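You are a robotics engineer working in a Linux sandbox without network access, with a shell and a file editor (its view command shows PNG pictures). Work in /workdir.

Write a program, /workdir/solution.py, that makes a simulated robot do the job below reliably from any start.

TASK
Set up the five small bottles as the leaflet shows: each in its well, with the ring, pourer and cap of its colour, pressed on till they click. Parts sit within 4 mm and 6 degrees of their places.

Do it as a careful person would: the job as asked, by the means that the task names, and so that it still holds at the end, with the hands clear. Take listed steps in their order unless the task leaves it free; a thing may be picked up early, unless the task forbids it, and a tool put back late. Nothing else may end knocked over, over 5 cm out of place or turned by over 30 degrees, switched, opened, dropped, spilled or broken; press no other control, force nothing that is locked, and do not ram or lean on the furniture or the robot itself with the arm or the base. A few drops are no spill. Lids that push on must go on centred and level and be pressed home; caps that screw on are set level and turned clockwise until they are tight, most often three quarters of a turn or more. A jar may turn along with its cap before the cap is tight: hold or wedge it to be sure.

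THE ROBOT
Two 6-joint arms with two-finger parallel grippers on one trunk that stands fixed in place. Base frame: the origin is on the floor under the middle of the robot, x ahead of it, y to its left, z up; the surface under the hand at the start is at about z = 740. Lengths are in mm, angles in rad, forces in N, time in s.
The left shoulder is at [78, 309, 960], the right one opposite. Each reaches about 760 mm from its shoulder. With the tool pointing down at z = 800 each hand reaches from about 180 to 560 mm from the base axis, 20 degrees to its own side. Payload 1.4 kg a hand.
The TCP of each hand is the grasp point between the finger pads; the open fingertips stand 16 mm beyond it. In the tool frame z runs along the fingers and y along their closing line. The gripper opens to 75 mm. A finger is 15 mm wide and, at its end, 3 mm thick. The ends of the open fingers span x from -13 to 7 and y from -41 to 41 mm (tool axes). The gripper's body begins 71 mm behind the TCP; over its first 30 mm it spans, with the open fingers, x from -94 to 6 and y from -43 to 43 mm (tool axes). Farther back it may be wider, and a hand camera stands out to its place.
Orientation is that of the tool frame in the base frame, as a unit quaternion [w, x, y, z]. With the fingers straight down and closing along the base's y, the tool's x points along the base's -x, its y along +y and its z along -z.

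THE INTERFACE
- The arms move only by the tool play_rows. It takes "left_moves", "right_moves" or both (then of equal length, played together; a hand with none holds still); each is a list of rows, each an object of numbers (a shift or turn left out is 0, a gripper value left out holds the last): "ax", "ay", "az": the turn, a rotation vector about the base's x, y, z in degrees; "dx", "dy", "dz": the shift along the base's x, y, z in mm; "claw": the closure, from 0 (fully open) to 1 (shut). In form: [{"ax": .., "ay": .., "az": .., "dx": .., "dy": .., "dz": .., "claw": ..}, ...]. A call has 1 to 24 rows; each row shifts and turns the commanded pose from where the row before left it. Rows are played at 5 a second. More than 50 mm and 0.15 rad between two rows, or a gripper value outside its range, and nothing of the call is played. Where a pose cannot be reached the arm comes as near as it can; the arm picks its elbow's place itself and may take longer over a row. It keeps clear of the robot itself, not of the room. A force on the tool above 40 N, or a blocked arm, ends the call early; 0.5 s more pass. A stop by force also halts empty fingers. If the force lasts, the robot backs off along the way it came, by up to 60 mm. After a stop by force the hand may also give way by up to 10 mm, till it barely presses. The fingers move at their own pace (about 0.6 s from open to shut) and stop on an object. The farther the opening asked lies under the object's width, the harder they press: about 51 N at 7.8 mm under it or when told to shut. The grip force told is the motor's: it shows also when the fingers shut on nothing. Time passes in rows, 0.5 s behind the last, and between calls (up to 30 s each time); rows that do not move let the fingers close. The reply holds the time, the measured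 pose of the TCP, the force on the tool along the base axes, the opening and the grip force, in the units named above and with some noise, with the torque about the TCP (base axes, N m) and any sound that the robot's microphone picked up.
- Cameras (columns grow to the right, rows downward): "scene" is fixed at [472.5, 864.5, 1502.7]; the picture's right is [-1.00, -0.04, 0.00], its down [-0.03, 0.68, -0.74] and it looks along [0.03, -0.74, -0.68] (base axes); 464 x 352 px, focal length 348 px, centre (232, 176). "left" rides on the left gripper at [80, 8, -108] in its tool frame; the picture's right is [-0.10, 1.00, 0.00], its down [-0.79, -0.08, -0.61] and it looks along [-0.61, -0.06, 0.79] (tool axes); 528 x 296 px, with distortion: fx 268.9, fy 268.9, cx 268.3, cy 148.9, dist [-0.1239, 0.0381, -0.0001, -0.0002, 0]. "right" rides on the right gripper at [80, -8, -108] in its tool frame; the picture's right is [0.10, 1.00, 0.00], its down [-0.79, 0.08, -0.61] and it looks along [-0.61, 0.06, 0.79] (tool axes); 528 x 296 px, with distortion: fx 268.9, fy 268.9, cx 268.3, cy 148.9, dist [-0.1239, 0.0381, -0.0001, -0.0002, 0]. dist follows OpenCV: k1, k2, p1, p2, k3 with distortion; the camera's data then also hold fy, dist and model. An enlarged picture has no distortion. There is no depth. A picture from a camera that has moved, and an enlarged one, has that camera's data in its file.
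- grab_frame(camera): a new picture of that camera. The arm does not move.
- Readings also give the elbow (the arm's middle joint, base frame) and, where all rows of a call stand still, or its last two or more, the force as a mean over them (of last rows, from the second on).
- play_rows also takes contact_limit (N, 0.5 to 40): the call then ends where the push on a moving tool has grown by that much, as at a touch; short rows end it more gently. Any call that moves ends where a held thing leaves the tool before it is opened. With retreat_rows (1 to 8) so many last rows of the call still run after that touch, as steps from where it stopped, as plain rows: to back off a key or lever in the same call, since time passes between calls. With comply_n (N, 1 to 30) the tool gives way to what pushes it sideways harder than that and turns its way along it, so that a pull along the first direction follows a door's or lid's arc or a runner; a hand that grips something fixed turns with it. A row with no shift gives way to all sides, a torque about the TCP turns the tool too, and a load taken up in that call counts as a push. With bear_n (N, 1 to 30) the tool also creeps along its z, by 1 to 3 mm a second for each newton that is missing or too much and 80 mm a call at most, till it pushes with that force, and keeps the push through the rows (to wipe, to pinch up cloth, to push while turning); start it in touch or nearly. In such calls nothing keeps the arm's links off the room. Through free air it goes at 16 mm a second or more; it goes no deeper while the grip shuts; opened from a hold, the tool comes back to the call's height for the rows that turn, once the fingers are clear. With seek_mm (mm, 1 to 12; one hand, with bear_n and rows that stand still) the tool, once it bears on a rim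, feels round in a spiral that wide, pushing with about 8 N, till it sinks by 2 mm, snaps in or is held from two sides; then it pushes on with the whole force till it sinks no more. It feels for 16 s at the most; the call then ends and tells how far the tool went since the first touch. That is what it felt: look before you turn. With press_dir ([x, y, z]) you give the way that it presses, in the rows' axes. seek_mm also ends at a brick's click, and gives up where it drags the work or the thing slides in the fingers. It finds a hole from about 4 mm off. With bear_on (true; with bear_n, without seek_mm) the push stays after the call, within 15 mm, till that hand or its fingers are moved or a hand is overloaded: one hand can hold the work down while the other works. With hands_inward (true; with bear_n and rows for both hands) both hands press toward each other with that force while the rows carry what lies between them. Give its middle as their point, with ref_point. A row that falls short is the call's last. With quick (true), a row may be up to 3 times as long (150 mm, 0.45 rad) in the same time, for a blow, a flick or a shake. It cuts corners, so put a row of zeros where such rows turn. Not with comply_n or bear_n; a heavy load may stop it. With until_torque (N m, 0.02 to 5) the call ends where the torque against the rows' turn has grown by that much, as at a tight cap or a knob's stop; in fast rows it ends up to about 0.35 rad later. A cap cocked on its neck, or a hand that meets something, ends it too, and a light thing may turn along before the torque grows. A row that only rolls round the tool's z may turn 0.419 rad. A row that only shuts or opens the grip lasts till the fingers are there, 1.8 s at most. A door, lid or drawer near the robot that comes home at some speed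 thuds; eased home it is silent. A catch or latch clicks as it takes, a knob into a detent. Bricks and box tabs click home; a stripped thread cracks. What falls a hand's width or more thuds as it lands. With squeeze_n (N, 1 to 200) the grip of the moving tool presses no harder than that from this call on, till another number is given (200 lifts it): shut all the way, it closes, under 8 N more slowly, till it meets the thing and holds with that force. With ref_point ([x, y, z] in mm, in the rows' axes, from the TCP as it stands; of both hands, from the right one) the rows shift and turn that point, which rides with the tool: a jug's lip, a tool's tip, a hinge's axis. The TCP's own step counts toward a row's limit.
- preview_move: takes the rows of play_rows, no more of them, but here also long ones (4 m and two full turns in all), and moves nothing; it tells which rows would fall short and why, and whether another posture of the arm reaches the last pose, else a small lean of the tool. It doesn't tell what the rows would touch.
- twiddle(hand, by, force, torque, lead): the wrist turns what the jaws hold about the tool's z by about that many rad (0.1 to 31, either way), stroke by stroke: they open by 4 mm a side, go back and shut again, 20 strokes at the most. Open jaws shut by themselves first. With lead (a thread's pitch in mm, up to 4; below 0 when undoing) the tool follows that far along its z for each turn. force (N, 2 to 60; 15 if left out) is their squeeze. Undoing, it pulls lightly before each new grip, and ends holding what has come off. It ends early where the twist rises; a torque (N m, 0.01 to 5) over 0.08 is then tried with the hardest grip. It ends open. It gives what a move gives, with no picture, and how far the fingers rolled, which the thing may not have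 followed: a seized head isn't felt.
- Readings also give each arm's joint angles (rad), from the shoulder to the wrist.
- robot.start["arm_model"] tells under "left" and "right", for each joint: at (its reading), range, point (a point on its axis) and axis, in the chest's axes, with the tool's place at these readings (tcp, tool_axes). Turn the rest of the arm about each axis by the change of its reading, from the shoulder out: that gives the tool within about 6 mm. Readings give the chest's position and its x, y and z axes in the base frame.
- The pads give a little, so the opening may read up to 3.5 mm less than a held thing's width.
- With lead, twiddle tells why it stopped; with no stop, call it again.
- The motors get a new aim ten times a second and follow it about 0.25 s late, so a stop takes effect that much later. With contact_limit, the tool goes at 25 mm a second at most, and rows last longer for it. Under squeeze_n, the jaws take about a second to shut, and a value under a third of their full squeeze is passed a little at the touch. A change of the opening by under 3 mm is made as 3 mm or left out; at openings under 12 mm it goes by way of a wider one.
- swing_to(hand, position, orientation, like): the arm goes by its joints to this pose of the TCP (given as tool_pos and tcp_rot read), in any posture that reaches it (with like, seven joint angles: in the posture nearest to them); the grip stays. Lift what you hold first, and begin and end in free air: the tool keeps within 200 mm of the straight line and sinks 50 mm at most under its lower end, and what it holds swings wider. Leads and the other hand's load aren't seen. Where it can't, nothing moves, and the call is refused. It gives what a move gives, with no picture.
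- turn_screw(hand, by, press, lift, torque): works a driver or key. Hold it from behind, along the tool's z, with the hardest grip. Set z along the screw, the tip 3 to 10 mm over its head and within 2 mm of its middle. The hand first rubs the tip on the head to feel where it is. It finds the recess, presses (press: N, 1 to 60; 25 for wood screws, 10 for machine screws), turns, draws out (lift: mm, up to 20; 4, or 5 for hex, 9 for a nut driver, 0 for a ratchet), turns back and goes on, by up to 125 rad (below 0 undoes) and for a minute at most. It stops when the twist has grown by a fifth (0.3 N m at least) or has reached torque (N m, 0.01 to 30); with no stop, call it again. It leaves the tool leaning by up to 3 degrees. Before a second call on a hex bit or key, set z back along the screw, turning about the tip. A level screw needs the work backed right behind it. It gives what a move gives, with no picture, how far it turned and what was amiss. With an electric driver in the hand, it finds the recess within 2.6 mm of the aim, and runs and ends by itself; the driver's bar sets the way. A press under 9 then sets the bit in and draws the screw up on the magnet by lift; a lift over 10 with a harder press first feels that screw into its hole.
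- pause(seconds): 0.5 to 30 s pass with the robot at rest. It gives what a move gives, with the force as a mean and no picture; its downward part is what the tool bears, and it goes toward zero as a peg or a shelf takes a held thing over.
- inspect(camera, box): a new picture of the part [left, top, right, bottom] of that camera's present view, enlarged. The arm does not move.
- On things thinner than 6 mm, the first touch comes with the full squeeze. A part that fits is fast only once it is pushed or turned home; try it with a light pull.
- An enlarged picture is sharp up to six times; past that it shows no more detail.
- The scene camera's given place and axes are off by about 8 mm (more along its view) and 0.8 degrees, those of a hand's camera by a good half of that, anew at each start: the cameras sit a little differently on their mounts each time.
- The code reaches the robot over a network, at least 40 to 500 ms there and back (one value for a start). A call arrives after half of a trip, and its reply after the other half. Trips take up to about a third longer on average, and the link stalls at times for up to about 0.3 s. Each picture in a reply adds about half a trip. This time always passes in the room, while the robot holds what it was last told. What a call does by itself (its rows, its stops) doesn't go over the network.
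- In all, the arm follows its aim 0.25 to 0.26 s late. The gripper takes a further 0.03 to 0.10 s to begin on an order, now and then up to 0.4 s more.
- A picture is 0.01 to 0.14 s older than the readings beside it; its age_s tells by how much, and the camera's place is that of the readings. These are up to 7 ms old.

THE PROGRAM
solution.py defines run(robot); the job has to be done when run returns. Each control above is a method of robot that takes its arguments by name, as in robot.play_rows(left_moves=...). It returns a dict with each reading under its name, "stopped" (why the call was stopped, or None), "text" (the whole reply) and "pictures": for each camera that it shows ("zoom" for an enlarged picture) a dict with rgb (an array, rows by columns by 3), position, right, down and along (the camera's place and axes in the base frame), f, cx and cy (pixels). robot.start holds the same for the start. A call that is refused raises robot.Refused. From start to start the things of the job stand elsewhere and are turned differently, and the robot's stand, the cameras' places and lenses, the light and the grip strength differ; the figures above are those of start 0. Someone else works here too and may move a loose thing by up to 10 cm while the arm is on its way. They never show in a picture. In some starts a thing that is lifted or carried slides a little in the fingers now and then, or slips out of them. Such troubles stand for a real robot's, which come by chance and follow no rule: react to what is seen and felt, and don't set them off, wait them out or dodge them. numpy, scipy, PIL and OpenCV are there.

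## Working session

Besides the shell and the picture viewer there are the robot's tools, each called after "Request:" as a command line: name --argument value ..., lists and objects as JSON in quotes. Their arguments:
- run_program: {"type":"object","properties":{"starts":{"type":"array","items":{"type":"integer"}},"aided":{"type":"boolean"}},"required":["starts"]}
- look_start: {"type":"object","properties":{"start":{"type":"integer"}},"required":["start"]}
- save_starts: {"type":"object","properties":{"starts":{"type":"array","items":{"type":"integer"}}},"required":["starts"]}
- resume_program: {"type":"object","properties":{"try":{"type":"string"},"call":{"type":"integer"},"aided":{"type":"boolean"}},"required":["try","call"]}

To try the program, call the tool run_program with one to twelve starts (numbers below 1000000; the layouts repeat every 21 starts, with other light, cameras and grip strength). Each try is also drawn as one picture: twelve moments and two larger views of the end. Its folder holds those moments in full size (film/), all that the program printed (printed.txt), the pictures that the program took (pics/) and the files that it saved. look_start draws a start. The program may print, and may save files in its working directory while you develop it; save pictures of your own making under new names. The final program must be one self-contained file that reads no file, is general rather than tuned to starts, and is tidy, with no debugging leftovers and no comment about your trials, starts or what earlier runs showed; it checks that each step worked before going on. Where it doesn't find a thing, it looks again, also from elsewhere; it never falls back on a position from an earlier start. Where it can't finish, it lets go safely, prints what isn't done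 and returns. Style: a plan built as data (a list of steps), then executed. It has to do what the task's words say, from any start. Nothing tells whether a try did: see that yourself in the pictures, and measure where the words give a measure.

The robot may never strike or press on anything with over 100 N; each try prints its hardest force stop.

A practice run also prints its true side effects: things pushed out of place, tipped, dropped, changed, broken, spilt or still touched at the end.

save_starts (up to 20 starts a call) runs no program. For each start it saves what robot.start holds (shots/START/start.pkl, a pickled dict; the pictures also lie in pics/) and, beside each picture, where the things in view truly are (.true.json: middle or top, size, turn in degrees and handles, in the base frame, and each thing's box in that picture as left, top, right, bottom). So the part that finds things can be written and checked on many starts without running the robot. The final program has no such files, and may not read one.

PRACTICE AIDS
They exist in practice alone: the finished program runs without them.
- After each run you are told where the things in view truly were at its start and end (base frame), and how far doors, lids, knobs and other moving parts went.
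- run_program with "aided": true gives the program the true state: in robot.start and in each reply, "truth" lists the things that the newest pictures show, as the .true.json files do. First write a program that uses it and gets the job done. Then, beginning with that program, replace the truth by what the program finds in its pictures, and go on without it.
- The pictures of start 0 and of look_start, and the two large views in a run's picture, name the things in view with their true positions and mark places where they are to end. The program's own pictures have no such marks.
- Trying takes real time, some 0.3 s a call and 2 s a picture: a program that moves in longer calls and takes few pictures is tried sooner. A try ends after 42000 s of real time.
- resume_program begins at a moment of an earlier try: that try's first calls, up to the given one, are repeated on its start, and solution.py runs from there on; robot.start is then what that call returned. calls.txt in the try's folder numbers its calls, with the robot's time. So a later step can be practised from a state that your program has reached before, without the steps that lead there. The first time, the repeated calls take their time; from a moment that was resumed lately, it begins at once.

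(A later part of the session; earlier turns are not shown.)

```bash
cd /workdir && cat src/e_planning.py
```

```text
# ---------------------------------------------------------------- room to move


def finger_balls():
    balls = []
    for z, count in ((14.3, 3), (9, 3), (2, 3), (-7, 3), (-18, 4), (-31, 4), (-46, 5), (-63, 6)):
        radius, heel = np.interp(z, (-71, 16), (8, 1.7)), np.interp(z, (-71, 0, 16), (-94, -13, -2))
        balls += [(x, radius, z, radius) for x in np.linspace(heel + radius, 7 - radius, count)]
    return np.array(balls)


# The hand as balls (x, y, z, radius) in the tool's frame.
FINGER = finger_balls()
PALM = np.array([(x, y, -86, 15) for x in (-79, -56, -32, -9) for y in (-28, 0, 28)]
                + [(x, y, -76, 5) for x in (-89, -44, 1) for y in (-38, 38)]
                + [(-44, 0, -125, 34), (-44, 0, -166, 38), (25, 0, -115, 14), (55, 0, -120, 14)])
MARGIN = 22.0


def hand_balls(arm, gap):
    finger = FINGER + (0, gap / 2, 0, 0)
    return np.vstack([finger, finger * (1, -1, 1, 1), PALM, (92, 9 * arm.side, -124, 22)])


def part_balls(fit):
    across = triad(fit.axis, (0.31, 0.53, 0.79))
    circle = np.outer(np.cos(FAN[::9]), across[:, 1]) + np.outer(np.sin(FAN[::9]), across[:, 2])
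    points = np.vstack([fit.origin + height * fit.axis + (radius - 1) * circle for low, high, radius in SHAPES[fit.kind].solid
                        for height in np.linspace(low + 1, high - 1, 2 + int((high - low) / 25))])
    return np.c_[points, np.ones(len(points))]


def climb(q, top):
    """Postures that raise the wrist straight up to a height above the shoulder, drawing in where it must."""
    out, high = wrist_place(q)
    limit, steps = max(500, np.hypot(out, high) - 0.1), [q]
    for height in np.linspace(high, top, 2 + int((top - high) / 40))[1:]:
        shoulder, elbow = shoulder_and_elbow(min(out, np.sqrt(limit ** 2 - height ** 2)), height)
        pitch = np.clip(q[1:4].sum() - shoulder - elbow, JOINT_MIN[3], max(JOINT_MAX[3] - 0.04, q[3]))
        steps.append(np.r_[q[0], shoulder, elbow, pitch, q[4:]])
    return steps


class Space:
    """The furniture as boxes and the parts as cylinders."""

    def __init__(self, scene, things):
        self.boxes = [(inverse(frame), np.array(low, float), np.array(high, float)) for frame, low, high in (
            (scene.rack, (-190, -67, -26), (190, 37, 0)), (scene.rack, (-210, -30, -26), (210, 0, -20)),
            (scene.block, (-120, -24, -28), (120, 24, 0)), (np.eye(4), (-80, -440, 805), (174, 440, 880)),
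            (scene.leaflet @ pose(rot_x(-25 * DEG), 0), (-220, -5, -50), (220, 150, 305)))]
        columns = [(arm_foot(side), UP, -40, 90, 50) for side in SIDES.values()]
        solids = columns + [(fit.origin, fit.axis, *solid) for fit in things for solid in SHAPES[fit.kind].solid]
        origins, self.axes, low, high, self.radii = map(np.array, zip(*solids))
        self.centres, self.halves = origins + self.axes * (low + high)[:, None] / 2, (high - low) / 2

    def distance(self, points):
        """From each point to the nearest thing but the table, as far as it matters."""
        reach = (self.halves + self.radii + 80)[:, None]
        near = np.all((self.centres > points.min(0) - reach) & (self.centres < points.max(0) + reach), axis=1)
        offsets = points[:, None] - self.centres[near]
        along = np.einsum('pck,ck->pc', offsets, self.axes[near])
        out = np.sqrt(np.maximum(np.einsum('pck,pck->pc', offsets, offsets) - along ** 2, 0)) - self.radii[near]
        along = np.abs(along) - self.halves[near]
        result = (np.hypot(np.maximum(out, 0), np.maximum(along, 0)) + np.minimum(np.maximum(out, along), 0)).min(1, initial=200)
        for frame, low, high in self.boxes:
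            local = apply(frame, points)
            beyond = np.maximum(low - local, local - high)
            result = np.minimum(result, np.linalg.norm(np.maximum(beyond, 0), axis=1) + np.minimum(beyond.max(1), 0))
        return result

    def room(self, arm, postures, gap, held=None):
        """How far the arm, its hand and what that holds are from everything, at each posture."""
        balls = hand_balls(arm, gap) if held is None else np.vstack([hand_balls(arm, gap), part_balls(held)])
        radii = np.r_[balls[:, 3], 42, 38, 38, 38, 39, 34]
        allowance = np.where(radii < 2, 6.0, 0.0)       # Fingertips have to come close to the table.
        points = []
        for q in postures:
            _, (_, _, elbow, wrist, knuckle, _), axes = chain(arm.side, q + arm.build.numbers[Build.ZEROS])
            motor = knuckle + 65 * arm.side * axes[4]
            links = np.vstack([np.linspace(wrist, elbow, 5)[:4], motor, 0.6 * motor + 0.4 * wrist])
            points.append(np.vstack([apply(arm.tool_at(q), balls[:, :3]), apply(arm.build.base, links)]))
        points = np.array(points)
        distances = self.distance(points.reshape(-1, 3)).reshape(len(points), -1)
        return (np.minimum(distances, points[..., 2] - TABLE + allowance) - radii).min(1)

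    def route(self, arm, goal):
        """Postures that take the arm to a goal: directly, or else over the things, no higher than needed."""
        found, base = [], max(wrist_place(arm.q)[1], wrist_place(goal)[1])
        for top in [None] + [top for top in base + np.array([0, 25, 50, 80, 115, 155, 200, 250]) if top < 460]:
            corners = [arm.q, goal] if top is None else climb(arm.q, top) + climb(goal, top)[::-1]
            path = np.vstack([corners[0]] + [np.linspace(a, b, 2 + int(np.abs(b - a).max() / 0.035))[1:]
                                             for a, b in zip(corners, corners[1:])])
            steps = np.r_[0, np.linalg.norm(np.diff([chain(arm.side, q)[0][:3, 3] for q in path], axis=0), axis=1)]
            gone, room = np.cumsum(steps), self.room(arm, path, arm.gap, arm.held)
            wanted = np.minimum(MARGIN, np.minimum(room[0] + 0.25 * gone, room[-1] + 0.25 * (gone[-1] - gone))) - 1
            if room.min() > min(room[0], room[-1], 3) - 1:
                found.append((np.maximum(wanted - room, 0) ** 2 @ steps + 0.5 * gone[-1], len(found), path[1:]))
                if np.all(room >= wanted):
                    break
        if not found:
            raise Trouble(f'the {arm.name} arm has no free way')
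        return min(found)[2]


# ---------------------------------------------------------------- ways to hold a part

@dataclass(frozen=True)
class Grip:
    kind: str
    slant: float        # degrees from the part's axis to the hand; 0 is from above, under 0 is back to front
    height: float       # where on that axis the pads bear
    width: float
    cost: float = 0.0
    fits: bool = False  # whether the part can be put in its place like this
    depth: float = 7.0  # how far beyond the TCP the axis passes
    endwise: int = 0    # 1 or -1 if the pads bear on its ends instead

    @property
    def held(self):
        axis = np.array([0.0, self.endwise, 0] if self.endwise else [-np.sin(self.slant * DEG), 0, -np.cos(self.slant * DEG)])
        return Fit(self.kind, self.depth * UP - self.height * axis, axis)


def off_flange(slant):
    """How far from a pourer's flange the pads have to bear so that the fingers stay clear of it."""
    return 2.3 + 7 * abs(np.sin(slant * DEG)) + 10 * abs(np.cos(slant * DEG))


GRIPS = ([Grip('bottle', slant, 144, 24, abs(slant - 50) / 30, True, 4) for slant in (30, 40, 50, 60, 70, 80)]
         + [Grip('bottle', slant, 68, 50, 3, depth=2) for slant in (57, 90, 120, -90, -120)]
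         + [Grip('ring', slant, 12.5, 37.4, abs(slant - 35) / 40, slant >= 20) for slant in (-35, -20, 0, 10, 20, 30, 40, 48)]
         + [Grip('ring', slant, 12, 37.4, 3, True) for slant in (62, 80)]
         + [Grip('pourer', slant, 4 + off_flange(slant), 21.6, cost, slant < 100, depth) for slant, cost, depth in (
             (25, 1, 9), (40, 1, 8), (74, 0.4, 8), (81, 0, 7), (90, 0.4, 7), (98, 1, 8), (108, 0.5, 8), (128, 1.5, 10.5))]
         + [Grip('pourer', -slant, -off_flange(slant), 16.4, cost) for slant, cost in ((60, 1), (80, 0.6), (108, 0.5), (130, 0.6))]
         + [Grip('pourer', slant, 25, 9.5, 3, depth=12) for slant in (108, 128)]
         + [Grip('cap', slant, 19, 16.8, cost, 0 < slant < 100, depth) for slant, cost, depth in (
             (25, 1, 7), (40, 1, 7), (62, 0.4, 10), (72, 0, 10), (82, 0.2, 10), (92, 0.8, 10), (112, 0.4, 11), (130, 1, 12),
             (-55, 1, 12), (-72, 0.4, 11), (-92, 0.3, 10), (-116, 0.4, 10))]
         + [Grip('cap', 0, 15.5, 31, cost, False, depth, way) for cost, depth in ((0.8, 11), (2.5, 14)) for way in (1, -1)])


@dataclass(frozen=True)
class Seat:
    """How a part goes into its place. Heights are those of its origin."""
    height: float       # when it is home
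    mouth: float        # when it first meets the well or the bottle
    guide: str          # the part below, by which it is lined up
    stand_off: tuple    # how far back and how far down the hand has to be to see that guide
    lean: float = 0.0   # towards the arm, so that one edge goes in first
    offset: float = 0.0 # outwards, at the first touch
    width: float = 0.0  # where it is gripped to be pressed home, if it has to be
    clear: float = 0.0  # how high above its origin the fingertips then end


SEATS = {'bottle': Seat(WELL_FLOOR, RACK_TOP, None, (0, 0), -9 * DEG, -2.5),
         'ring': Seat(871.5, 899.5, 'bottle', (70, 0), 8 * DEG, -1.5),
         'pourer': Seat(899.5, 919.5, 'ring', (48, 18), width=21.6, clear=7),
         'cap': Seat(916.5, 940.5, 'pourer', (40, 14), width=16.8, clear=12)}
WEIGHTS = {'bottle': 3.5}
RELAY_COST, DRAG_COST = 4.0, 10.0
APPROACH = 32.0


def tool_for(held, origin, axis, side):
    """The tool pose that puts a held part at this origin and axis, with the fingers closing along side."""
    turn = triad(axis, side) @ triad(held.axis, (0, 1, 0)).T
    return pose(turn, origin - turn @ held.origin)


def strain(q):
    """How awkward a posture is: stretched, twisted, or near the end of a joint's range."""
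    slack = np.minimum(q - JOINT_MIN, JOINT_MAX - q).min()
    return (max(norm(wrist_place(q)) - 480, 0) / 20) ** 2 + (q[4] - np.pi / 2) ** 2 + 0.15 * q[5] ** 2 + max(0.15 - slack, 0) * 8


def squeeze(room, wanted=8.0):
    return np.inf if room < -0.5 else (max(wanted - room, 0) / 4) ** 2


@dataclass
class Hold:
    """A hand at a part, for taking it or for leaving it."""
    cost: float
    arm: Arm = None
    tool: np.ndarray = None
    gap: float = None
    grip: Grip = None
    end: np.ndarray = None      # where the tool goes, and along which heading, if it drags the part
    course: int = None

    def __bool__(self):
        return bool(np.isfinite(self.cost))


def cheapest(holds):
    return min(holds, key=lambda hold: hold.cost, default=Hold(np.inf))


def tools_at(arm, held, fit, pivot, loose):
    """Yields (cost, tool) for the ways to hold a part as given. If loose, a lying part may
    also be met a little askew, about the pivot's height; closing the fingers puts it right."""
    if abs(fit.axis[2]) > 0.75:
        azimuth = heading(fit.origin - arm_foot(arm.side))
        for turn in np.arange(-135, 136, 15) * DEG:
            yield 0.0, tool_for(held, fit.origin, fit.axis, level(azimuth + turn + np.pi / 2))
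        return
    point = fit.origin + pivot * fit.axis
    if abs(held.axis[1]) > 0.7:
        for skew, tilt in itertools.product((0, 9, -9, 18, -18) if loose else (0,), (-20, 0, 15, 28, 38, 44, 49)):
            turn = tool_axes(heading(fit.axis) + skew * DEG - np.sign(held.axis[1]) * np.pi / 2, tilt * DEG)
            yield 2.5 * (skew / 18) ** 2, pose(turn, point - turn @ (held.origin + pivot * held.axis))
        return
    skews = (0, 18, -18, 34, -34) if loose and fit.kind != 'bottle' else (0,)
    for skew, lean, sign in itertools.product(skews, (0, 10, -10), (1, -1)):
        axis = rot_z(skew * DEG) @ fit.axis
        tool = tool_for(held, point - pivot * axis, axis, rot(axis * lean * DEG) @ np.cross(UP, axis) * sign)
        if tool[2, 2] < -0.5:
            yield 2.5 * (skew / 18) ** 2 + abs(lean) / 6, backed(tool, abs(lean) / 5)


def before(arm, tool):
    """From where a hand comes to a part: along its fingers or, if that stretches the arm, by the shoulder alone."""
    q = arm.solve(tool, 0.0)
    return arm.tool_at(arm.lowered(q, -APPROACH)) if q is not None and stretched(q) else backed(tool, APPROACH)


def best_hold(space, arm, held, fit, width, pivot, loose=False, near=None, limit=np.inf):
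    """The best way for a hand to come to a part, or to leave it, with its fingers open."""
    reachable = []
    for cost, tool in tools_at(arm, held, fit, pivot, loose):
        q = arm.solve(tool) if cost < limit and (near is None or angle(tool[:3, 1], near[:3, 1]) < 1) else None
        if q is not None:
            reachable.append((cost + strain(q), len(reachable), tool, q))
    best = Hold(np.inf)
    for cost, _, tool, q in sorted(reachable):
        if cost >= min(best.cost, limit):
            break
        postures = [q] + [arm.solve(between(tool, before(arm, tool), share), 0.01) for share in (0.4, 1)]
        plays = [(44, 0)] * (stretched(q) and width < 30 and fit.kind == 'bottle') + [(18, 0), (11, 0.3), (6.5, 1)]
        for play, narrow in plays if all(p is not None for p in postures) else ():
            room = space.room(arm, postures, width + play).min()
            best = cheapest([best, Hold(cost + narrow + squeeze(room, 6), arm, tool, width + play)])
            if room > 6 or room < -1 - play / 3:
                break
    return best


def leaning(arm, tool, origin, lean):
    """A tool pose turned about a point so that what is upright leans towards the arm."""
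    turn = rot(np.cross(level(heading(apply(tool, (-44, 0, -166.3)) - arm_foot(arm.side))), UP) * lean)
    return pose(turn, origin - turn @ origin) @ tool


class Planner:
    """Chooses hands, grips and resting places for one part, among the other things."""

    def __init__(self, scene, key, early=False):
        self.scene, self.key, self.seat = scene, key, SEATS[key[0]]
        self.space = scene.space(key)
        self.later = scene.outlook(key) if early else self.space
        self.place = scene.place(key)
        self.grips = [grip for grip in GRIPS if grip.kind == key[0]]
        self.seatings = {}

    def hover(self, arm, tool, origin, height):
        """The tool's pose before the part goes in, from its pose with the part at home at origin."""
        outward = level(heading(origin - arm_foot(arm.side)))
        lift = self.seat.mouth - self.seat.height + height
        return shifted(leaning(arm, tool, origin, self.seat.lean), lift * UP + self.seat.offset * outward)

    def standing_off(self, hover, outward):
        back, down = self.seat.stand_off
        return shifted(hover, -back * outward - down * UP)

    def seating(self, arm, held, width):
        """The best way for a hand that holds the part like this to put it in its place."""
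        origin, holds = self.place.origin, []
        azimuth = heading(origin - arm_foot(arm.side))
        for turn in np.array([0, 12, -12, 24, -24, 36, -36]) * DEG:
            tool = tool_for(held, origin, UP, level(azimuth + turn + np.pi / 2))
            hover = self.hover(arm, tool, origin, 12)
            postures = [arm.solve(frame, 0.04) for frame in (
                tool, backed(tool, APPROACH), hover, self.standing_off(hover, level(azimuth)))]
            if all(q is not None for q in postures):
                cost = max(map(strain, postures)) + 2 * turn ** 2
                if cost < cheapest(holds).cost:
                    room = self.later.room(arm, postures, width + 14).min()
                    eye = apply(arm.tool_at(postures[3]), arm.camera_in_tool[:3, 3])
                    view = self.later.distance(np.linspace(eye, origin + 55 * unit(eye - origin), 8)).min()
                    cost += squeeze(room, 10) + max(18 - view, 0) / 8 * bool(self.seat.guide)
                    holds.append(Hold(cost, arm, tool, width + 14))
        return cheapest(holds)

    def grasp(self, arm, grip, fit, space=None, **options):
        hold = best_hold(space or self.space, arm, grip.held, fit, grip.width, grip.height, **options)
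        return replace(hold, cost=hold.cost + grip.cost + self.scene.failures[self.key, arm, grip] ** 2, grip=grip)

    def direct(self, fit, space=None):
        """The best grasp from which the part can go straight to its place."""
        best = Hold(np.inf)
        for arm, grip in itertools.product(self.scene.arms, sorted(self.grips, key=lambda grip: grip.cost)):
            if grip.fits and grip.cost < best.cost:
                if (arm, grip) not in self.seatings:
                    self.seatings[arm, grip] = self.seating(arm, grip.held, grip.width).cost
                extra = self.seatings[arm, grip]
                if extra + grip.cost < best.cost:
                    hold = self.grasp(arm, grip, fit, space, limit=best.cost - extra - grip.cost)
                    best = cheapest([best, replace(hold, cost=hold.cost + extra)])
        return best

    def grasps(self, fit, space=None):
        """All grasps of the part, best first."""
        holds = [self.grasp(arm, grip, fit, space, loose=True) for arm in self.scene.arms for grip in self.grips]
        return sorted(filter(None, holds), key=lambda hold: hold.cost)

    @cached_property
    def stages(self):
        """Free places on the table, each with the part resting there and what fitting it from there costs."""
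        kind, (xs, ys, edge) = self.key[0], self.scene.table.T
        spots = np.c_[xs, ys, np.full(len(xs), TABLE + 10)]
        free = np.minimum(self.space.distance(spots), self.later.distance(spots))
        need = {'bottle': 25, 'ring': 19, 'pourer': 35, 'cap': 16}[kind]
        costs = (np.maximum(need + 35 - free, 0) / 16) ** 2 + (np.maximum(need + 65 - edge, 0) / 22) ** 2
        costs[(free < need + 8) | (edge < need + 20)] = np.inf
        reach = np.array([np.linalg.norm(spots[:, :2] - arm_foot(arm.side)[:2], axis=1) for arm in self.scene.arms])
        order = costs + ((reach.max(0) - 400).clip(0) / 110) ** 2 + ((reach.min(0) - 380) / 110) ** 2
        chosen = []
        for index in np.argsort(order):
            if len(chosen) < 9 and np.isfinite(order[index]) and all(norm(spots[index] - spots[k]) > 55 for k in chosen):
                chosen.append(index)
        lift, rise = SHAPES[kind].rests[0]
        stages = []
        for index in chosen:
            azimuth = heading(spots[index] - arm_foot(1))
            for turn in [0] if rise == 90 else np.array([0, 35, -35, 70, -70, 105]) * DEG:
                fit = Fit(kind, spots[index], level(azimuth + turn), rest=(TABLE + lift, rise * DEG)).rested(spots[index])
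                stages.append([costs[index], fit, None])
        return stages

    def staging(self, arm, held, width):
        """The best place for a hand to leave the part so that it can be fitted from there: (hold, resting part)."""
        best, resting = Hold(np.inf), None
        for stage in self.stages:
            cost, fit, onward = stage
            if cost >= best.cost:
                continue
            if fit.kind == 'pourer' and 0 < -held.axis[0] < -1.3 * held.axis[2]:
                fit = replace(fit, rest=(TABLE + 14, 24 * DEG)).rested(fit.middle)    # on its stopper and flange
            hold = best_hold(self.space, arm, held, fit, width, SHAPES[fit.kind].middle, limit=best.cost - cost)
            if hold.cost + cost < best.cost:
                if onward is None:
                    onward = stage[2] = min(self.direct(stage[1], self.later).cost, 3 * RELAY_COST)
                if hold.cost + cost + onward < best.cost:
                    best, resting = replace(hold, cost=hold.cost + cost + onward), fit
        return best, resting

    def anyhow(self, arm, held, width):
        """Like staging(), for a part that is held too oddly to be laid down as it would rest."""
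        ways, balls = [(Hold(np.inf), None)], np.vstack([part_balls(held), hand_balls(arm, width)])
        for (cost, fit, _), tilt in itertools.product(self.stages, range(-20, 61, 10)):
            turn = tool_axes(heading(fit.middle - arm_foot(arm.side)), tilt * DEG)
            height = TABLE + 1 - (balls[:, :3] @ turn[2] - balls[:, 3]).min()
            tool = pose(turn, np.r_[(fit.middle - turn @ held.middle)[:2], height])
            q = arm.solve(tool)
            if q is not None and arm.solve(backed(tool, APPROACH)) is not None:
                cost += apply(tool, held.middle)[2] - TABLE + squeeze(self.space.room(arm, [q], width + 18)[0], 6)
                ways.append((Hold(cost, arm, tool, width + 18), fit))
        return min(ways, key=lambda way: way[0].cost)

    def relay(self, fit, limit=np.inf):
        """The best grasp for moving the part to a better place first."""
        best = Hold(np.inf)
        for hold in self.grasps(fit)[:6]:
            if hold.cost < min(best.cost, limit):
                onward = self.staging(hold.arm, hold.grip.held, hold.grip.width)[0].cost
                best = cheapest([best, replace(hold, cost=hold.cost + onward)])
        return best

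    def dragging(self, fit, space=None):
        """The best way to draw a part to a better place with the shut fingertips, set into it or behind it."""
        space, best, options = space or self.space, Hold(np.inf), []
        tip, balls = np.array([2.5, 0, 16]), part_balls(fit)[:, :3]
        hollow = fit.kind == 'ring' and abs(fit.axis[2]) > 0.9
        if fit.kind == 'bottle' and abs(fit.axis[2]) > 0.9 or balls[:, 2].min() > TABLE + 4:
            return best
        for arm, course, length in itertools.product(self.scene.arms, range(0, 360, 20), (45, 80)):
            way, foot = level(course * DEG), arm_foot(arm.side)
            goal = fit.middle + length * way
            track = [space.distance(balls + share * length * way).min() for share in (0.15, 0.4, 0.7, 1)]
            cost = squeeze(min(track) + 2, 10) / 2 + max(25 - track[-1], 0) / 8 + (max(norm((goal - foot)[:2]) - 600, 0) / 45) ** 2 \
                + 2 * self.scene.failures[self.key, arm, course] + squeeze(self.scene.inland(goal) - 35, 20)
            behind = 0 if hollow else ((fit.middle - balls) @ way).max() + 5
            options += [(cost + short / 3 + tilt / 30, arm, course, length * way, behind - short, tilt)
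                        for short in (0, 5, 10) for tilt in (0, 15, 30, 38, 44, 49, 53, 57, 60, 63) if np.isfinite(cost)]
        for cost, arm, course, pull, behind, tilt in sorted(options, key=lambda option: option[0]):
            if cost >= best.cost:
                break
            point = np.r_[(fit.middle - behind * unit(pull))[:2], TABLE + 8]
            azimuth = heading(point - arm_foot(arm.side))
            for roll in np.array([90, -90] + [45, -45, 0] * (tilt < 45)) * DEG:
                first, last = tool_axes(azimuth, tilt * DEG, roll), tool_axes(azimuth, (tilt - 14 * (tilt > 45)) * DEG, roll)
                start, end = pose(first, point - first @ tip), pose(last, point + pull - last @ tip)
                postures = [arm.solve(start, 0.025)]
                if postures[0] is not None:
                    postures += [arm.solve(frame, 0.02) for frame in (before(arm, start), between(start, end, 0.5), end)]
                if all(q is not None for q in postures):
                    room = space.room(arm, postures, 0).min()
                    best = cheapest([best, Hold(cost + squeeze(room, 6), arm, start, 0, end=end, course=course)])
        return best

    def effort(self, fit, space):
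        """What it costs to get the part away from where it lies."""
        cost = cheapest(self.grasps(fit, space)).cost
        return cost if np.isfinite(cost) else DRAG_COST + self.dragging(fit, space).cost

    def pressing(self, fit):
        """The best hold from above for pressing the part home, with the force that the wrist allows there."""
        holds = []
        for arm, slant, turn in itertools.product(self.scene.arms, range(14, 54, 2), np.array([0, 20, -20]) * DEG):
            sine, cosine = np.sin(slant * DEG), np.cos(slant * DEG)
            grip = Grip(fit.kind, slant, self.seat.clear + 6 * cosine + 7 * sine, self.seat.width, depth=10)
            azimuth = heading(fit.origin - arm_foot(arm.side)) + turn
            tool = tool_for(grip.held, fit.origin, UP, level(azimuth + np.pi / 2))
            postures = [arm.solve(frame, 0.04) for frame in (tool, shifted(tool, 5 * UP - APPROACH * level(azimuth)))]
            if all(q is not None for q in postures):
                lever = np.abs(jacobian(arm.side, postures[0], (0, 0, grip.depth))[2, 3:]).max()
                cost = max(lever - 75, 0) / 15 + strain(postures[0]) + 0.7 * arm.parked \
                    + self.scene.failures[self.key, arm, 'press']
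                if cost < cheapest(holds).cost:
                    room = self.space.room(arm, postures, grip.width + 16).min()
                    holds.append(Hold(cost + squeeze(room, 5), arm, tool, grip.width + 16, grip))
        return cheapest(holds)

    def viewing(self, arm, fit, tool):
        """A posture near a tool pose from which the hand's camera has a free view of the part."""
        camera, found = arm.camera_in_tool[:3, 3], []
        azimuth = heading(fit.origin - arm_foot(arm.side))
        far = 260 if fit.kind == 'bottle' else 205
        turns = [rot(np.cross(UP, level(azimuth)) * pitch * DEG) @ tool[:3, :3] for pitch in (0, 18, -18, 36)]
        turns += [tool_axes(azimuth + yaw * DEG, tilt * DEG) for yaw in (0, 30, -30) for tilt in (-20, 0, 20, 40, 60)]
        options = [(norm(rotvec(turn @ tool[:3, :3].T)) * 2 + extra / 60 + (ray != 22) * 0.3, turn, extra, ray * DEG)
                   for turn in turns for extra in (0, 50, 110) for ray in (22, 17)]
        for cost, turn, extra, ray in sorted(options, key=lambda option: option[0]):
            if found and cost > min(found)[0]:
                break
            spot = camera * (1, 0, 1) + (far + extra) * np.array([-np.sin(ray), 0, np.cos(ray)])
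            frame = pose(turn, fit.middle - turn @ spot)
            q = arm.solve(frame)
            room = -np.inf if q is None else min(self.space.room(arm, [q], FULL_GAP)[0],
                                                 Space(self.scene, [fit]).room(arm, [q], FULL_GAP)[0])
            if room > 8:
                shares = np.linspace(0.15, 0.9, 14)
                sight = self.space.distance(fit.middle + np.outer(shares, apply(frame, camera) - fit.middle))
                hidden = np.maximum((1 - shares) * (35 if fit.kind == 'bottle' else 18) - sight, 0).max()
                flat = max(turn[2] @ unit(spot - camera) + 0.4, 0) if fit.origin[2] < 800 else 0
                found.append((cost + hidden / 5 + squeeze(room, 20) / 3 + 3 * flat + 0.3 * strain(q) + 3 * stretched(q),
                              len(found), q))
        if not found:
            raise Trouble(f'the {arm.name} hand can get no view of it')
        return min(found)[2]
```

```bash
cd /workdir && cat src/f_skills.py src/g_job.py
```

```text
# ---------------------------------------------------------------- handling the parts

# Where to try again, outwards and to the left, when a part has not gone in.
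OFFSETS = ((0, 0), (0, 0), (2, 0), (-2, 0), (0, 2), (0, -2))
WRIST_TORQUE = 3300.0       # N mm


class Worker:
    def __init__(self, robot):
        self.robot = robot
        self.arms = [Arm(robot, name) for name in SIDES]
        self.scene = Scene(self.arms)
        self.carried = None     # (arm, key, grip)
        self.clicked = set()

    # ---- getting about

    def travel(self, arm, goal):
        """Brings an arm to a posture, with the other one parked."""
        if goal is None:
            raise Trouble(f'the {arm.name} arm does not reach there')
        for other in self.arms:
            if other is not arm and not other.parked:
                other.follow(self.scene.space().route(other, PARK), 45)
        arm.follow(self.scene.space().route(arm, goal), 30 if arm.weight else 45)

    def lift(self, arm, height):
        arm.follow(climb(arm.q, wrist_place(arm.q)[1] + height)[1:], 15)

    def face(self, planner, arm, fit, tool):
        self.travel(arm, planner.viewing(arm, fit, tool))
        arm.restart()
        arm.set_gap(FULL_GAP)

    # ---- finding

    def search(self, key):
        """Looks for a part from one place after another, beginning with those that show where it last was."""
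        scene = self.scene

        def distance(view):
            camera = view[0].tool_at(view[1]) @ view[0].camera_in_tool
            ray = scene.lost[key].middle - camera[:3, 3] if key in scene.lost else UP
            return angle(ray, rot(-0.3 * camera[:3, 0]) @ camera[:3, 2]) + norm(ray) / 500

        for change in np.array([(0, 0, 0, 0, 0, 0), (8, 14, -16, -8, 0, 0)]) * DEG:
            for arm, q in sorted(itertools.product(self.arms, SURVEY + change), key=distance):
                if scene.space().room(arm, [q], FULL_GAP)[0] > 12:
                    self.travel(arm, q)
                    arm.set_gap(FULL_GAP)
                    scene.add_missing(enlargements(Picture(arm), key[1:]))
                    if key in scene.things:
                        return
        raise Trouble('it is nowhere to be seen')

    def look(self, planner, arm, tool):
        """Measures a loose part from close by, once it has come to rest."""
        scene, key = self.scene, planner.key
        self.face(planner, arm, scene.things[key], tool)
        for tolerance in (4, 0.8, 0.8, 0.8, 0.8, 0.8):
            fit, last = scene.measure(arm, key), scene.things[key]
            if fit is None:
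                scene.lose(key)
                scene.add_missing(enlargements(Picture(arm), key[1:]))
                raise Moved('it is not where it was')
            scene.note(key, fit)
            if norm(fit.middle - last.middle) < tolerance:
                break
            self.robot.pause(seconds=0.7)
        scene.watch_bottles(arm)
        return fit

    def last_look(self, arm, key):
        """Makes sure that a part still lies before the fingers; where they hide it, that is doubted only once.

        Gives how far a stretched arm has to aim beside it."""
        scene, known = self.scene, self.scene.things[key]
        if not arm.lens.shows(arm.lens.pixels(arm.tool @ arm.camera_in_tool, known.middle), -20):
            return np.zeros(3)
        scale = 3 if stretched(arm.q) else 1
        fit = refind(close_up(arm, [known], 1 + scale / 2), key[1], known, scale * np.array([3, 3, 2]), 0.05, 0.02,
                     7 * scale, scene.beside(key))
        if fit and fit.convincing and norm(fit.middle - known.middle) < 8 * scale:
            drift = fit.middle - known.middle
            return drift * (stretched(arm.q) and norm(drift) > 3.5 and fit.misfit < 0.3)
        if not scene.failures[key, 'hidden']:
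            scene.failures[key, 'hidden'] = 1
            raise Moved('it is not before the fingers')
        return np.zeros(3)

    def check_held(self, picture=None, beside=(), slack=1.0):
        """Makes sure that the part is still in the fingers, and measures how it sits there."""
        arm, (_, colour), grip = self.carried
        if not self.holding():
            raise Trouble('it has slipped out of the fingers')
        guess = arm.held.moved(arm.tool)
        picture = picture or close_up(arm, [guess])
        for scale in (1, 2):
            fit = refind(picture, colour, guess, 2.5 * scale, 0.01, 0.05 * slack * scale ** 2, 7 * scale, beside,
                         across=arm.tool[:3, 1], pivot=grip.height)
            if fit and fit.convincing:
                arm.held = fit.moved(inverse(arm.tool))
                return

    def holding(self):
        arm, _, grip = self.carried
        return arm.gap > 0.55 * grip.width

    # ---- taking and leaving

    def approach(self, hold, key):
        """Brings a hand to just before a part and corrects the hold by a last look; gives the pose reached."""
        arm, start = hold.arm, before(hold.arm, hold.tool)
        arm.set_gap(hold.gap)
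        self.travel(arm, arm.solve(start, 0.0))
        drift = self.last_look(arm, key)
        if drift.any():
            hold.tool, start = shifted(hold.tool, drift), shifted(start, drift)
            arm.line(start, 10)
        return start

    def reach(self, arm, tool, start):
        """Takes the open fingers to a part from a pose before it."""
        for goal, speed, tolerance in ((between(tool, start, 0.35), 12, 1.5), (tool, 6, 1.3)):
            arm.line(goal, speed)
            arm.settle(goal, tolerance)

    def pick(self, planner, planned, loose):
        arm, key, grip = planned.arm, planner.key, planned.grip
        fit = self.look(planner, arm, planned.tool)
        hold = planner.grasp(arm, grip, fit, self.scene.space(key), loose=loose, near=planned.tool)
        if hold.cost > planned.cost + 2:
            raise Moved('it lies differently now')
        start = self.approach(hold, key)
        self.scene.failures[key, arm, grip] += 1
        self.reach(arm, hold.tool, start)
        arm.set_gap(0)
        if not (0.55 * grip.width < arm.gap < grip.width + 14 if loose else abs(arm.gap + 0.4 - grip.width) < 2.5):
            arm.set_gap(hold.gap)
            arm.line(start)
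            raise Trouble('the fingers did not close on it as they should')
        arm.held = grip.held.moved(inverse(arm.tool) @ hold.tool)
        if not grip.endwise:
            arm.held = Fit(key[0], arm.held.origin * (1, 0, 1), unit(arm.held.axis * (1, 0, 1)))
        self.carried = arm, key, grip
        del self.scene.things[key]
        if not loose:
            self.check_held(beside=self.scene.beside(key), slack=0.2 if abs(fit.axis[2]) > 0.9 else 0.6)
        arm.weight = WEIGHTS.get(key[0], 0.0)
        self.lift(arm, 32)
        if not self.holding():
            raise Trouble('it has slipped out of the fingers')

    def release(self, gap, resting):
        arm, key, _ = self.carried
        arm.set_gap(gap)
        arm.held, arm.weight, self.carried = None, 0.0, None
        self.scene.note(key, resting)
        arm.line(backed(arm.tool, APPROACH))

    def put_down(self, planner):
        """Leaves the carried part on the table where it can best be taken from."""
        arm, _, grip = self.carried
        neat = planner.staging(arm, arm.held, grip.width)
        hold, resting = neat if neat[0] else planner.anyhow(arm, arm.held, grip.width)
        if not hold:
            raise Trouble('there is no room to put it down')
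        self.travel(arm, arm.solve(shifted(hold.tool, 25 * UP), 0.0))
        if neat[0] and not grip.endwise:
            arm.rest()
            self.check_held()
            hold.tool = tool_for(arm.held, resting.origin, resting.axis, hold.tool[:3, 1])
        arm.line(shifted(hold.tool, 7 * UP), 8)
        arm.line(hold.tool, 4)
        arm.weight = 0.0
        arm.line(shifted(hold.tool, -2 * UP), 4, planar=True)
        self.release(hold.gap, resting)

    def drag(self, planner):
        """Draws a part that no hand can take to a better place, bearing lightly on it or on the table."""
        key = planner.key
        hold = planner.dragging(self.scene.things[key])
        if hold:
            fit = self.look(planner, hold.arm, hold.tool)
            hold = planner.dragging(fit)
        if not hold:
            raise Blocked('no hand can take it')
        arm, pull = hold.arm, (apply(hold.end, (0, 0, 16)) - apply(hold.tool, (0, 0, 16))) * (1, 1, 0)
        start = self.approach(hold, key)
        self.scene.failures[key, arm, hold.course] += 1
        near = between(hold.tool, start, 0.45)
        arm.line(near, 12)
        arm.settle(near, 1.5)
        arm.line(hold.tool, 6)
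        path = [arm.solve(between(hold.tool, hold.end, share), 0.0) for share in np.linspace(0, 1, 7)]
        arm.follow([arm.lowered(q, 16) for q in path if q is not None], 5)
        self.scene.note(key, fit.moved(pose(np.eye(3), 0.8 * pull)))
        self.lift(arm, 40)

    # ---- fitting

    def sight(self, planner, origin):
        """Measures the carried part and its guide in one picture; gives where the part has to go."""
        arm, (_, colour), _ = self.carried
        held, below = arm.held.moved(arm.tool), (planner.seat.guide, colour)
        if planner.seat.guide is None:
            self.check_held()
            return origin
        step = (planner.seat.height - SEATS[below[0]].height) * UP
        guess = Fit(below[0], origin - step, UP)
        picture = close_up(arm, [held, guess], 1.2)
        fit = refind(picture, colour, guess, (3, 3, 1), 0.008, 0.008, 6, self.scene.beside(below) + [held])
        guide = fit if fit and fit.convincing else guess
        self.check_held(picture, self.scene.beside(below) + [guide])
        return guide.middle - SHAPES[guide.kind].middle * UP + step

    def line_up(self, planner, origin, offset):
        """Brings the carried part to just above its place; gives that place as it is seen from here."""
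        arm, seat = self.carried[0], planner.seat
        outward, across = arm.outward, np.cross(UP, arm.outward)

        def above():
            aim = origin + offset[0] * outward + offset[1] * across
            touch = arm.solve(planner.hover(arm, tool_for(arm.held, aim, UP, arm.tool[:3, 1]), aim, 0), 0.0)
            if touch is None:
                raise Trouble('it is held too awkwardly')
            return arm.tool_at(arm.lowered(touch, -8 - 25 * abs(np.sin(seat.lean))))

        for _ in range(3):
            arm.rest()
            origin = self.sight(planner, origin)
            back = planner.standing_off(above(), outward)
            if abs((apply(back, arm.held.origin) - apply(arm.tool, arm.held.origin)) @ across) < 4:
                break
            arm.line(back, 10)
        if seat.stand_off[1]:
            arm.line(shifted(back, seat.stand_off[1] * UP), 12, planar=True)
        arm.line(above(), 12, planar=True)
        entry = arm.held.origin + min(SHAPES[arm.held.kind].solid)[0] * arm.held.axis
        arm.align(above(), entry, 0.8)
        if seat.guide and not seat.lean:
            origin = self.sight(planner, origin)
            arm.align(above(), entry, 0.8)
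        return origin + offset[0] * outward

    def lower_in(self, planner, origin):
        """Lowers the carried part into its place and lets it bear there; False if it stays high."""
        arm, seat = self.carried[0], planner.seat
        home = tool_for(arm.held, origin, UP, arm.tool[:3, 1])

        def height():
            return apply(arm.tool, arm.held.origin)[2] - origin[2] + seat.height

        arm.follow([arm.lowered(arm.q, height() - seat.mouth + 10)], 4)
        if seat.lean:
            arm.line(shifted(planner.hover(arm, home, origin, -14), -1.3 * seat.offset * arm.outward), 4, planar=True)
            if height() > seat.mouth - 7:
                return False
            arm.line(shifted(home, 6 * UP), 8, planar=True)
        weight, arm.weight = arm.weight, 0.0
        arm.line(shifted(home, -3 * UP), 5, planar=True)
        if height() < seat.mouth - 7 and not weight:
            for force in (4, 8):
                arm.push(arm.q, -force * UP, arm.held.origin)
            arm.push(arm.q, 0 * UP)
        if height() < seat.height + 7:
            return True
        arm.weight = weight
        return False

    def put_in(self, planner):
        arm, key, grip = self.carried
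        origin, seat = planner.place.origin, planner.seat
        hold = planner.seating(arm, arm.held, grip.width)
        if not hold:
            raise Trouble('it cannot be put in as it is held')
        start = planner.standing_off(planner.hover(arm, hold.tool, origin, 12), level(heading(origin - arm_foot(arm.side))))
        self.travel(arm, arm.solve(start, 0.0))
        arm.sounds = ''
        for offset in OFFSETS:
            if self.lower_in(planner, self.line_up(planner, origin, offset)):
                break
            print(f'{named(key)} did not go in; lining it up again')
            self.lift(arm, seat.mouth + 14 - apply(arm.tool, arm.held.origin)[2])
            arm.line(shifted(start, seat.stand_off[1] * UP), 15)
            arm.line(start, 15)
        else:
            raise Trouble('it does not go in')
        if 'snap' in arm.sounds:
            self.clicked.add(key)
        self.scene.fitted.add(key)
        self.release(hold.gap, replace(planner.place, origin=np.r_[apply(arm.tool, arm.held.origin)[:2], seat.height]))
        return hold

    def inspect(self, planner, arm, tool):
        """Makes sure that a part stands upright in its place, and gives it as seen."""
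        scene, key = self.scene, planner.key
        guess = scene.things[key]
        for turn in (0, 20, -20, 40, -40):
            self.face(planner, arm, guess, pose(rot_z(turn * DEG) @ tool[:3, :3], tool[:3, 3]))
            fit = refind(close_up(arm, [guess]), key[1], guess, (3, 3, 2), 0.03, 0.03, 7, scene.beside(key))
            if fit and fit.convincing and angle(fit.axis, UP) < 6 * DEG and norm(fit.origin - planner.place.origin) < 7:
                scene.things[key] = Fit(key[0], np.r_[fit.middle[:2], guess.origin[2]], UP)
                return fit
        scene.lose(key)
        self.clicked.discard(key)
        raise Trouble('it is not in its place')

    def press(self, planner):
        """Takes a part that sits on its bottle from above and presses until it clicks."""
        key, scene = planner.key, self.scene
        hold = planner.pressing(scene.things[key])
        if not hold:
            raise Trouble('no hand can get above it')
        arm = hold.arm
        scene.failures[key, arm, 'press'] += 1
        seen = self.inspect(planner, arm, hold.tool)
        tool = shifted(hold.tool, np.r_[seen.middle[:2], planner.seat.height + 2] - apply(hold.tool, hold.grip.held.origin))
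        start = shifted(tool, 3 * UP - APPROACH * level(heading(tool[:3, 2])))
        arm.set_gap(hold.gap)
        self.travel(arm, arm.solve(start, 0.0))
        self.reach(arm, tool, start)
        arm.sounds = ''
        arm.set_gap(0)
        try:
            if abs(arm.gap + 0.4 - hold.grip.width) > 2.5:
                raise Trouble('the fingers did not close on it as they should')
            point, way = (0, 0, hold.grip.depth), 0.03 * arm.outward - UP
            most = min(WRIST_TORQUE / np.abs(way @ jacobian(arm.side, arm.q, point)[:3, 3:]).max(), 35)
            for force in np.linspace(8, most, 8):
                arm.push(arm.q, force * way, point)
                if 'snap' in arm.sounds:
                    self.clicked.add(key)
                    break
        finally:
            arm.push(arm.q, 0 * UP)
            arm.set_gap(hold.gap)
            arm.line(start)
        if key not in self.clicked:
            raise Trouble('it did not click')

    # ---- whole steps

    def fetch(self, key, relays):
        """Takes a part, and gives the planner if it is held for fitting; None if it was only moved."""
        scene = self.scene
        if key not in scene.things:
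            self.search(key)
        planner, fit = Planner(scene, key), scene.things[key]
        direct, price = planner.direct(fit), RELAY_COST * (1 + relays)
        relay = planner.relay(fit, direct.cost - price) if direct.cost > price else Hold(np.inf)
        cost = min(direct.cost, relay.cost + price)
        if cost == np.inf or cost > DRAG_COST and cost > DRAG_COST + planner.dragging(fit).cost:
            self.drag(planner)
        elif direct.cost < relay.cost + price:
            self.pick(planner, direct, False)
            return planner
        else:
            self.pick(planner, relay, True)
            self.put_down(planner)

    def fit(self, key):
        """Puts one part in its place and, if it clicks there, presses it home."""
        relays = 0
        while key not in self.scene.fitted:
            planner = self.fetch(key, relays)
            relays += 1
            if planner:
                hold = self.put_in(planner)
                if key in self.clicked or not planner.seat.width:
                    self.inspect(planner, hold.arm, hold.tool)
            elif relays > 3:
                raise Trouble('it comes to lie no better')
        if SEATS[key[0]].width and key not in self.clicked:
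            self.press(Planner(self.scene, key))

    def finished(self, key):
        return key in self.scene.fitted and (key in self.clicked or not SEATS[key[0]].width)

    def withdraw(self):
        self.travel(self.arms[0], PARK)

    def in_the_way(self, key):
        """Whether a part lies in a well, or where the bottles will shut the hands out."""
        planner, fit = Planner(self.scene, key, early=True), self.scene.things[key]
        if planner.later.distance(fit.middle[None])[0] < 12 and fit.origin[2] > TABLE + 20:
            return True
        return planner.effort(fit, planner.later) > planner.effort(fit, Space(self.scene, [])) + 3

    def move_aside(self, key):
        for _ in range(3):
            if key not in self.scene.things:
                self.search(key)
            planner = Planner(self.scene, key, early=True)
            relay = planner.relay(self.scene.things[key])
            if relay:
                self.pick(planner, relay, True)
                return self.put_down(planner)
            self.drag(planner)

    def check(self, key):
        """Looks once more at a finished part, and fits it again if it has come off."""
        self.fit(key)
        arm = min(self.arms, key=lambda arm: norm(self.scene.place(key).origin - arm_foot(arm.side)) + 150 * arm.parked)
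        azimuth = heading(self.scene.place(key).origin - arm_foot(arm.side))
        self.inspect(Planner(self.scene, key), arm, pose(tool_axes(azimuth, 35 * DEG), 0))

    def free(self):
        """Lifts an arm that was hindered out of whatever it touches."""
        for arm in self.arms:
            if arm.hindered:
                with suppress(Trouble):
                    if arm.held is None:
                        arm.set_gap(arm.gap + 10)
                    self.lift(arm, 45)
                arm.restart()

    def let_go(self):
        """After a trouble: leaves what is still held on the table, and frees the hand."""
        for _ in range(3):
            with suppress(Trouble):
                if self.carried and not self.holding():
                    self.carried[0].weight = 0.0
                self.free()
                if self.carried and self.holding():
                    arm, key, _ = self.carried
                    arm.weight = WEIGHTS.get(key[0], 0.0)
                    self.lift(arm, 35)
                    self.put_down(Planner(self.scene, key))
                break
        if self.carried:
            arm, key, _ = self.carried
            self.scene.lose(key, Fit(key[0], np.r_[arm.tool[:2, 3], TABLE], UP))
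            arm.held, arm.weight, self.carried = None, 0.0, None
            with suppress(Trouble):
                arm.set_gap(arm.gap + 20)
# ---------------------------------------------------------------- the job

TRIES = 5


@dataclass(frozen=True)
class Step:
    stage: int      # steps of one stage may be taken in any order
    action: str
    key: tuple


def named(key):
    return f'the {key[1]} {key[0]}'


def make_plan(worker):
    """The leaflet's stages: bottles, rings, pourers, caps. Parts that the bottles would shut in are moved first."""
    aside = [key for key in worker.scene.things if key[0] != 'bottle' and worker.in_the_way(key)]
    return [Step(0, 'move_aside', key) for key in aside] \
        + [Step(stage, 'fit', (kind, colour)) for stage, kind in enumerate(SHAPES, 1) for colour in COLOURS] \
        + [Step(5, 'check', ('cap', colour)) for colour in COLOURS]


def carry_out(worker, step):
    """Tries a step until it works; False if it has to wait or be given up."""
    kinds, (kind, colour) = list(SHAPES), step.key
    if step.action != 'move_aside' and not all(worker.finished((below, colour)) for below in kinds[:kinds.index(kind)]):
        return False
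    for _ in range(TRIES):
        try:
            getattr(worker, step.action)(step.key)
            return True
        except Trouble as trouble:
            print(f'{named(step.key)}: {trouble}')
            worker.let_go()
            if isinstance(trouble, Blocked):
                break
    return False


def execute(worker, plan):
    for _, steps in itertools.groupby(plan, key=lambda step: step.stage):
        waiting = list(steps)
        for _ in range(3):
            waiting = [step for step in waiting if not carry_out(worker, step)]


def run(robot):
    worker = Worker(robot)
    try:
        worker.scene.survey()
        execute(worker, make_plan(worker))
        worker.withdraw()
    except (Trouble, robot.Refused) as trouble:
        print(f'Stopped: {trouble}')
    undone = [named(key) for key in itertools.product(SHAPES, COLOURS) if not worker.finished(key)]
    print('Not done: ' + ', '.join(undone) if undone else 'All five bottles are set up.')
```

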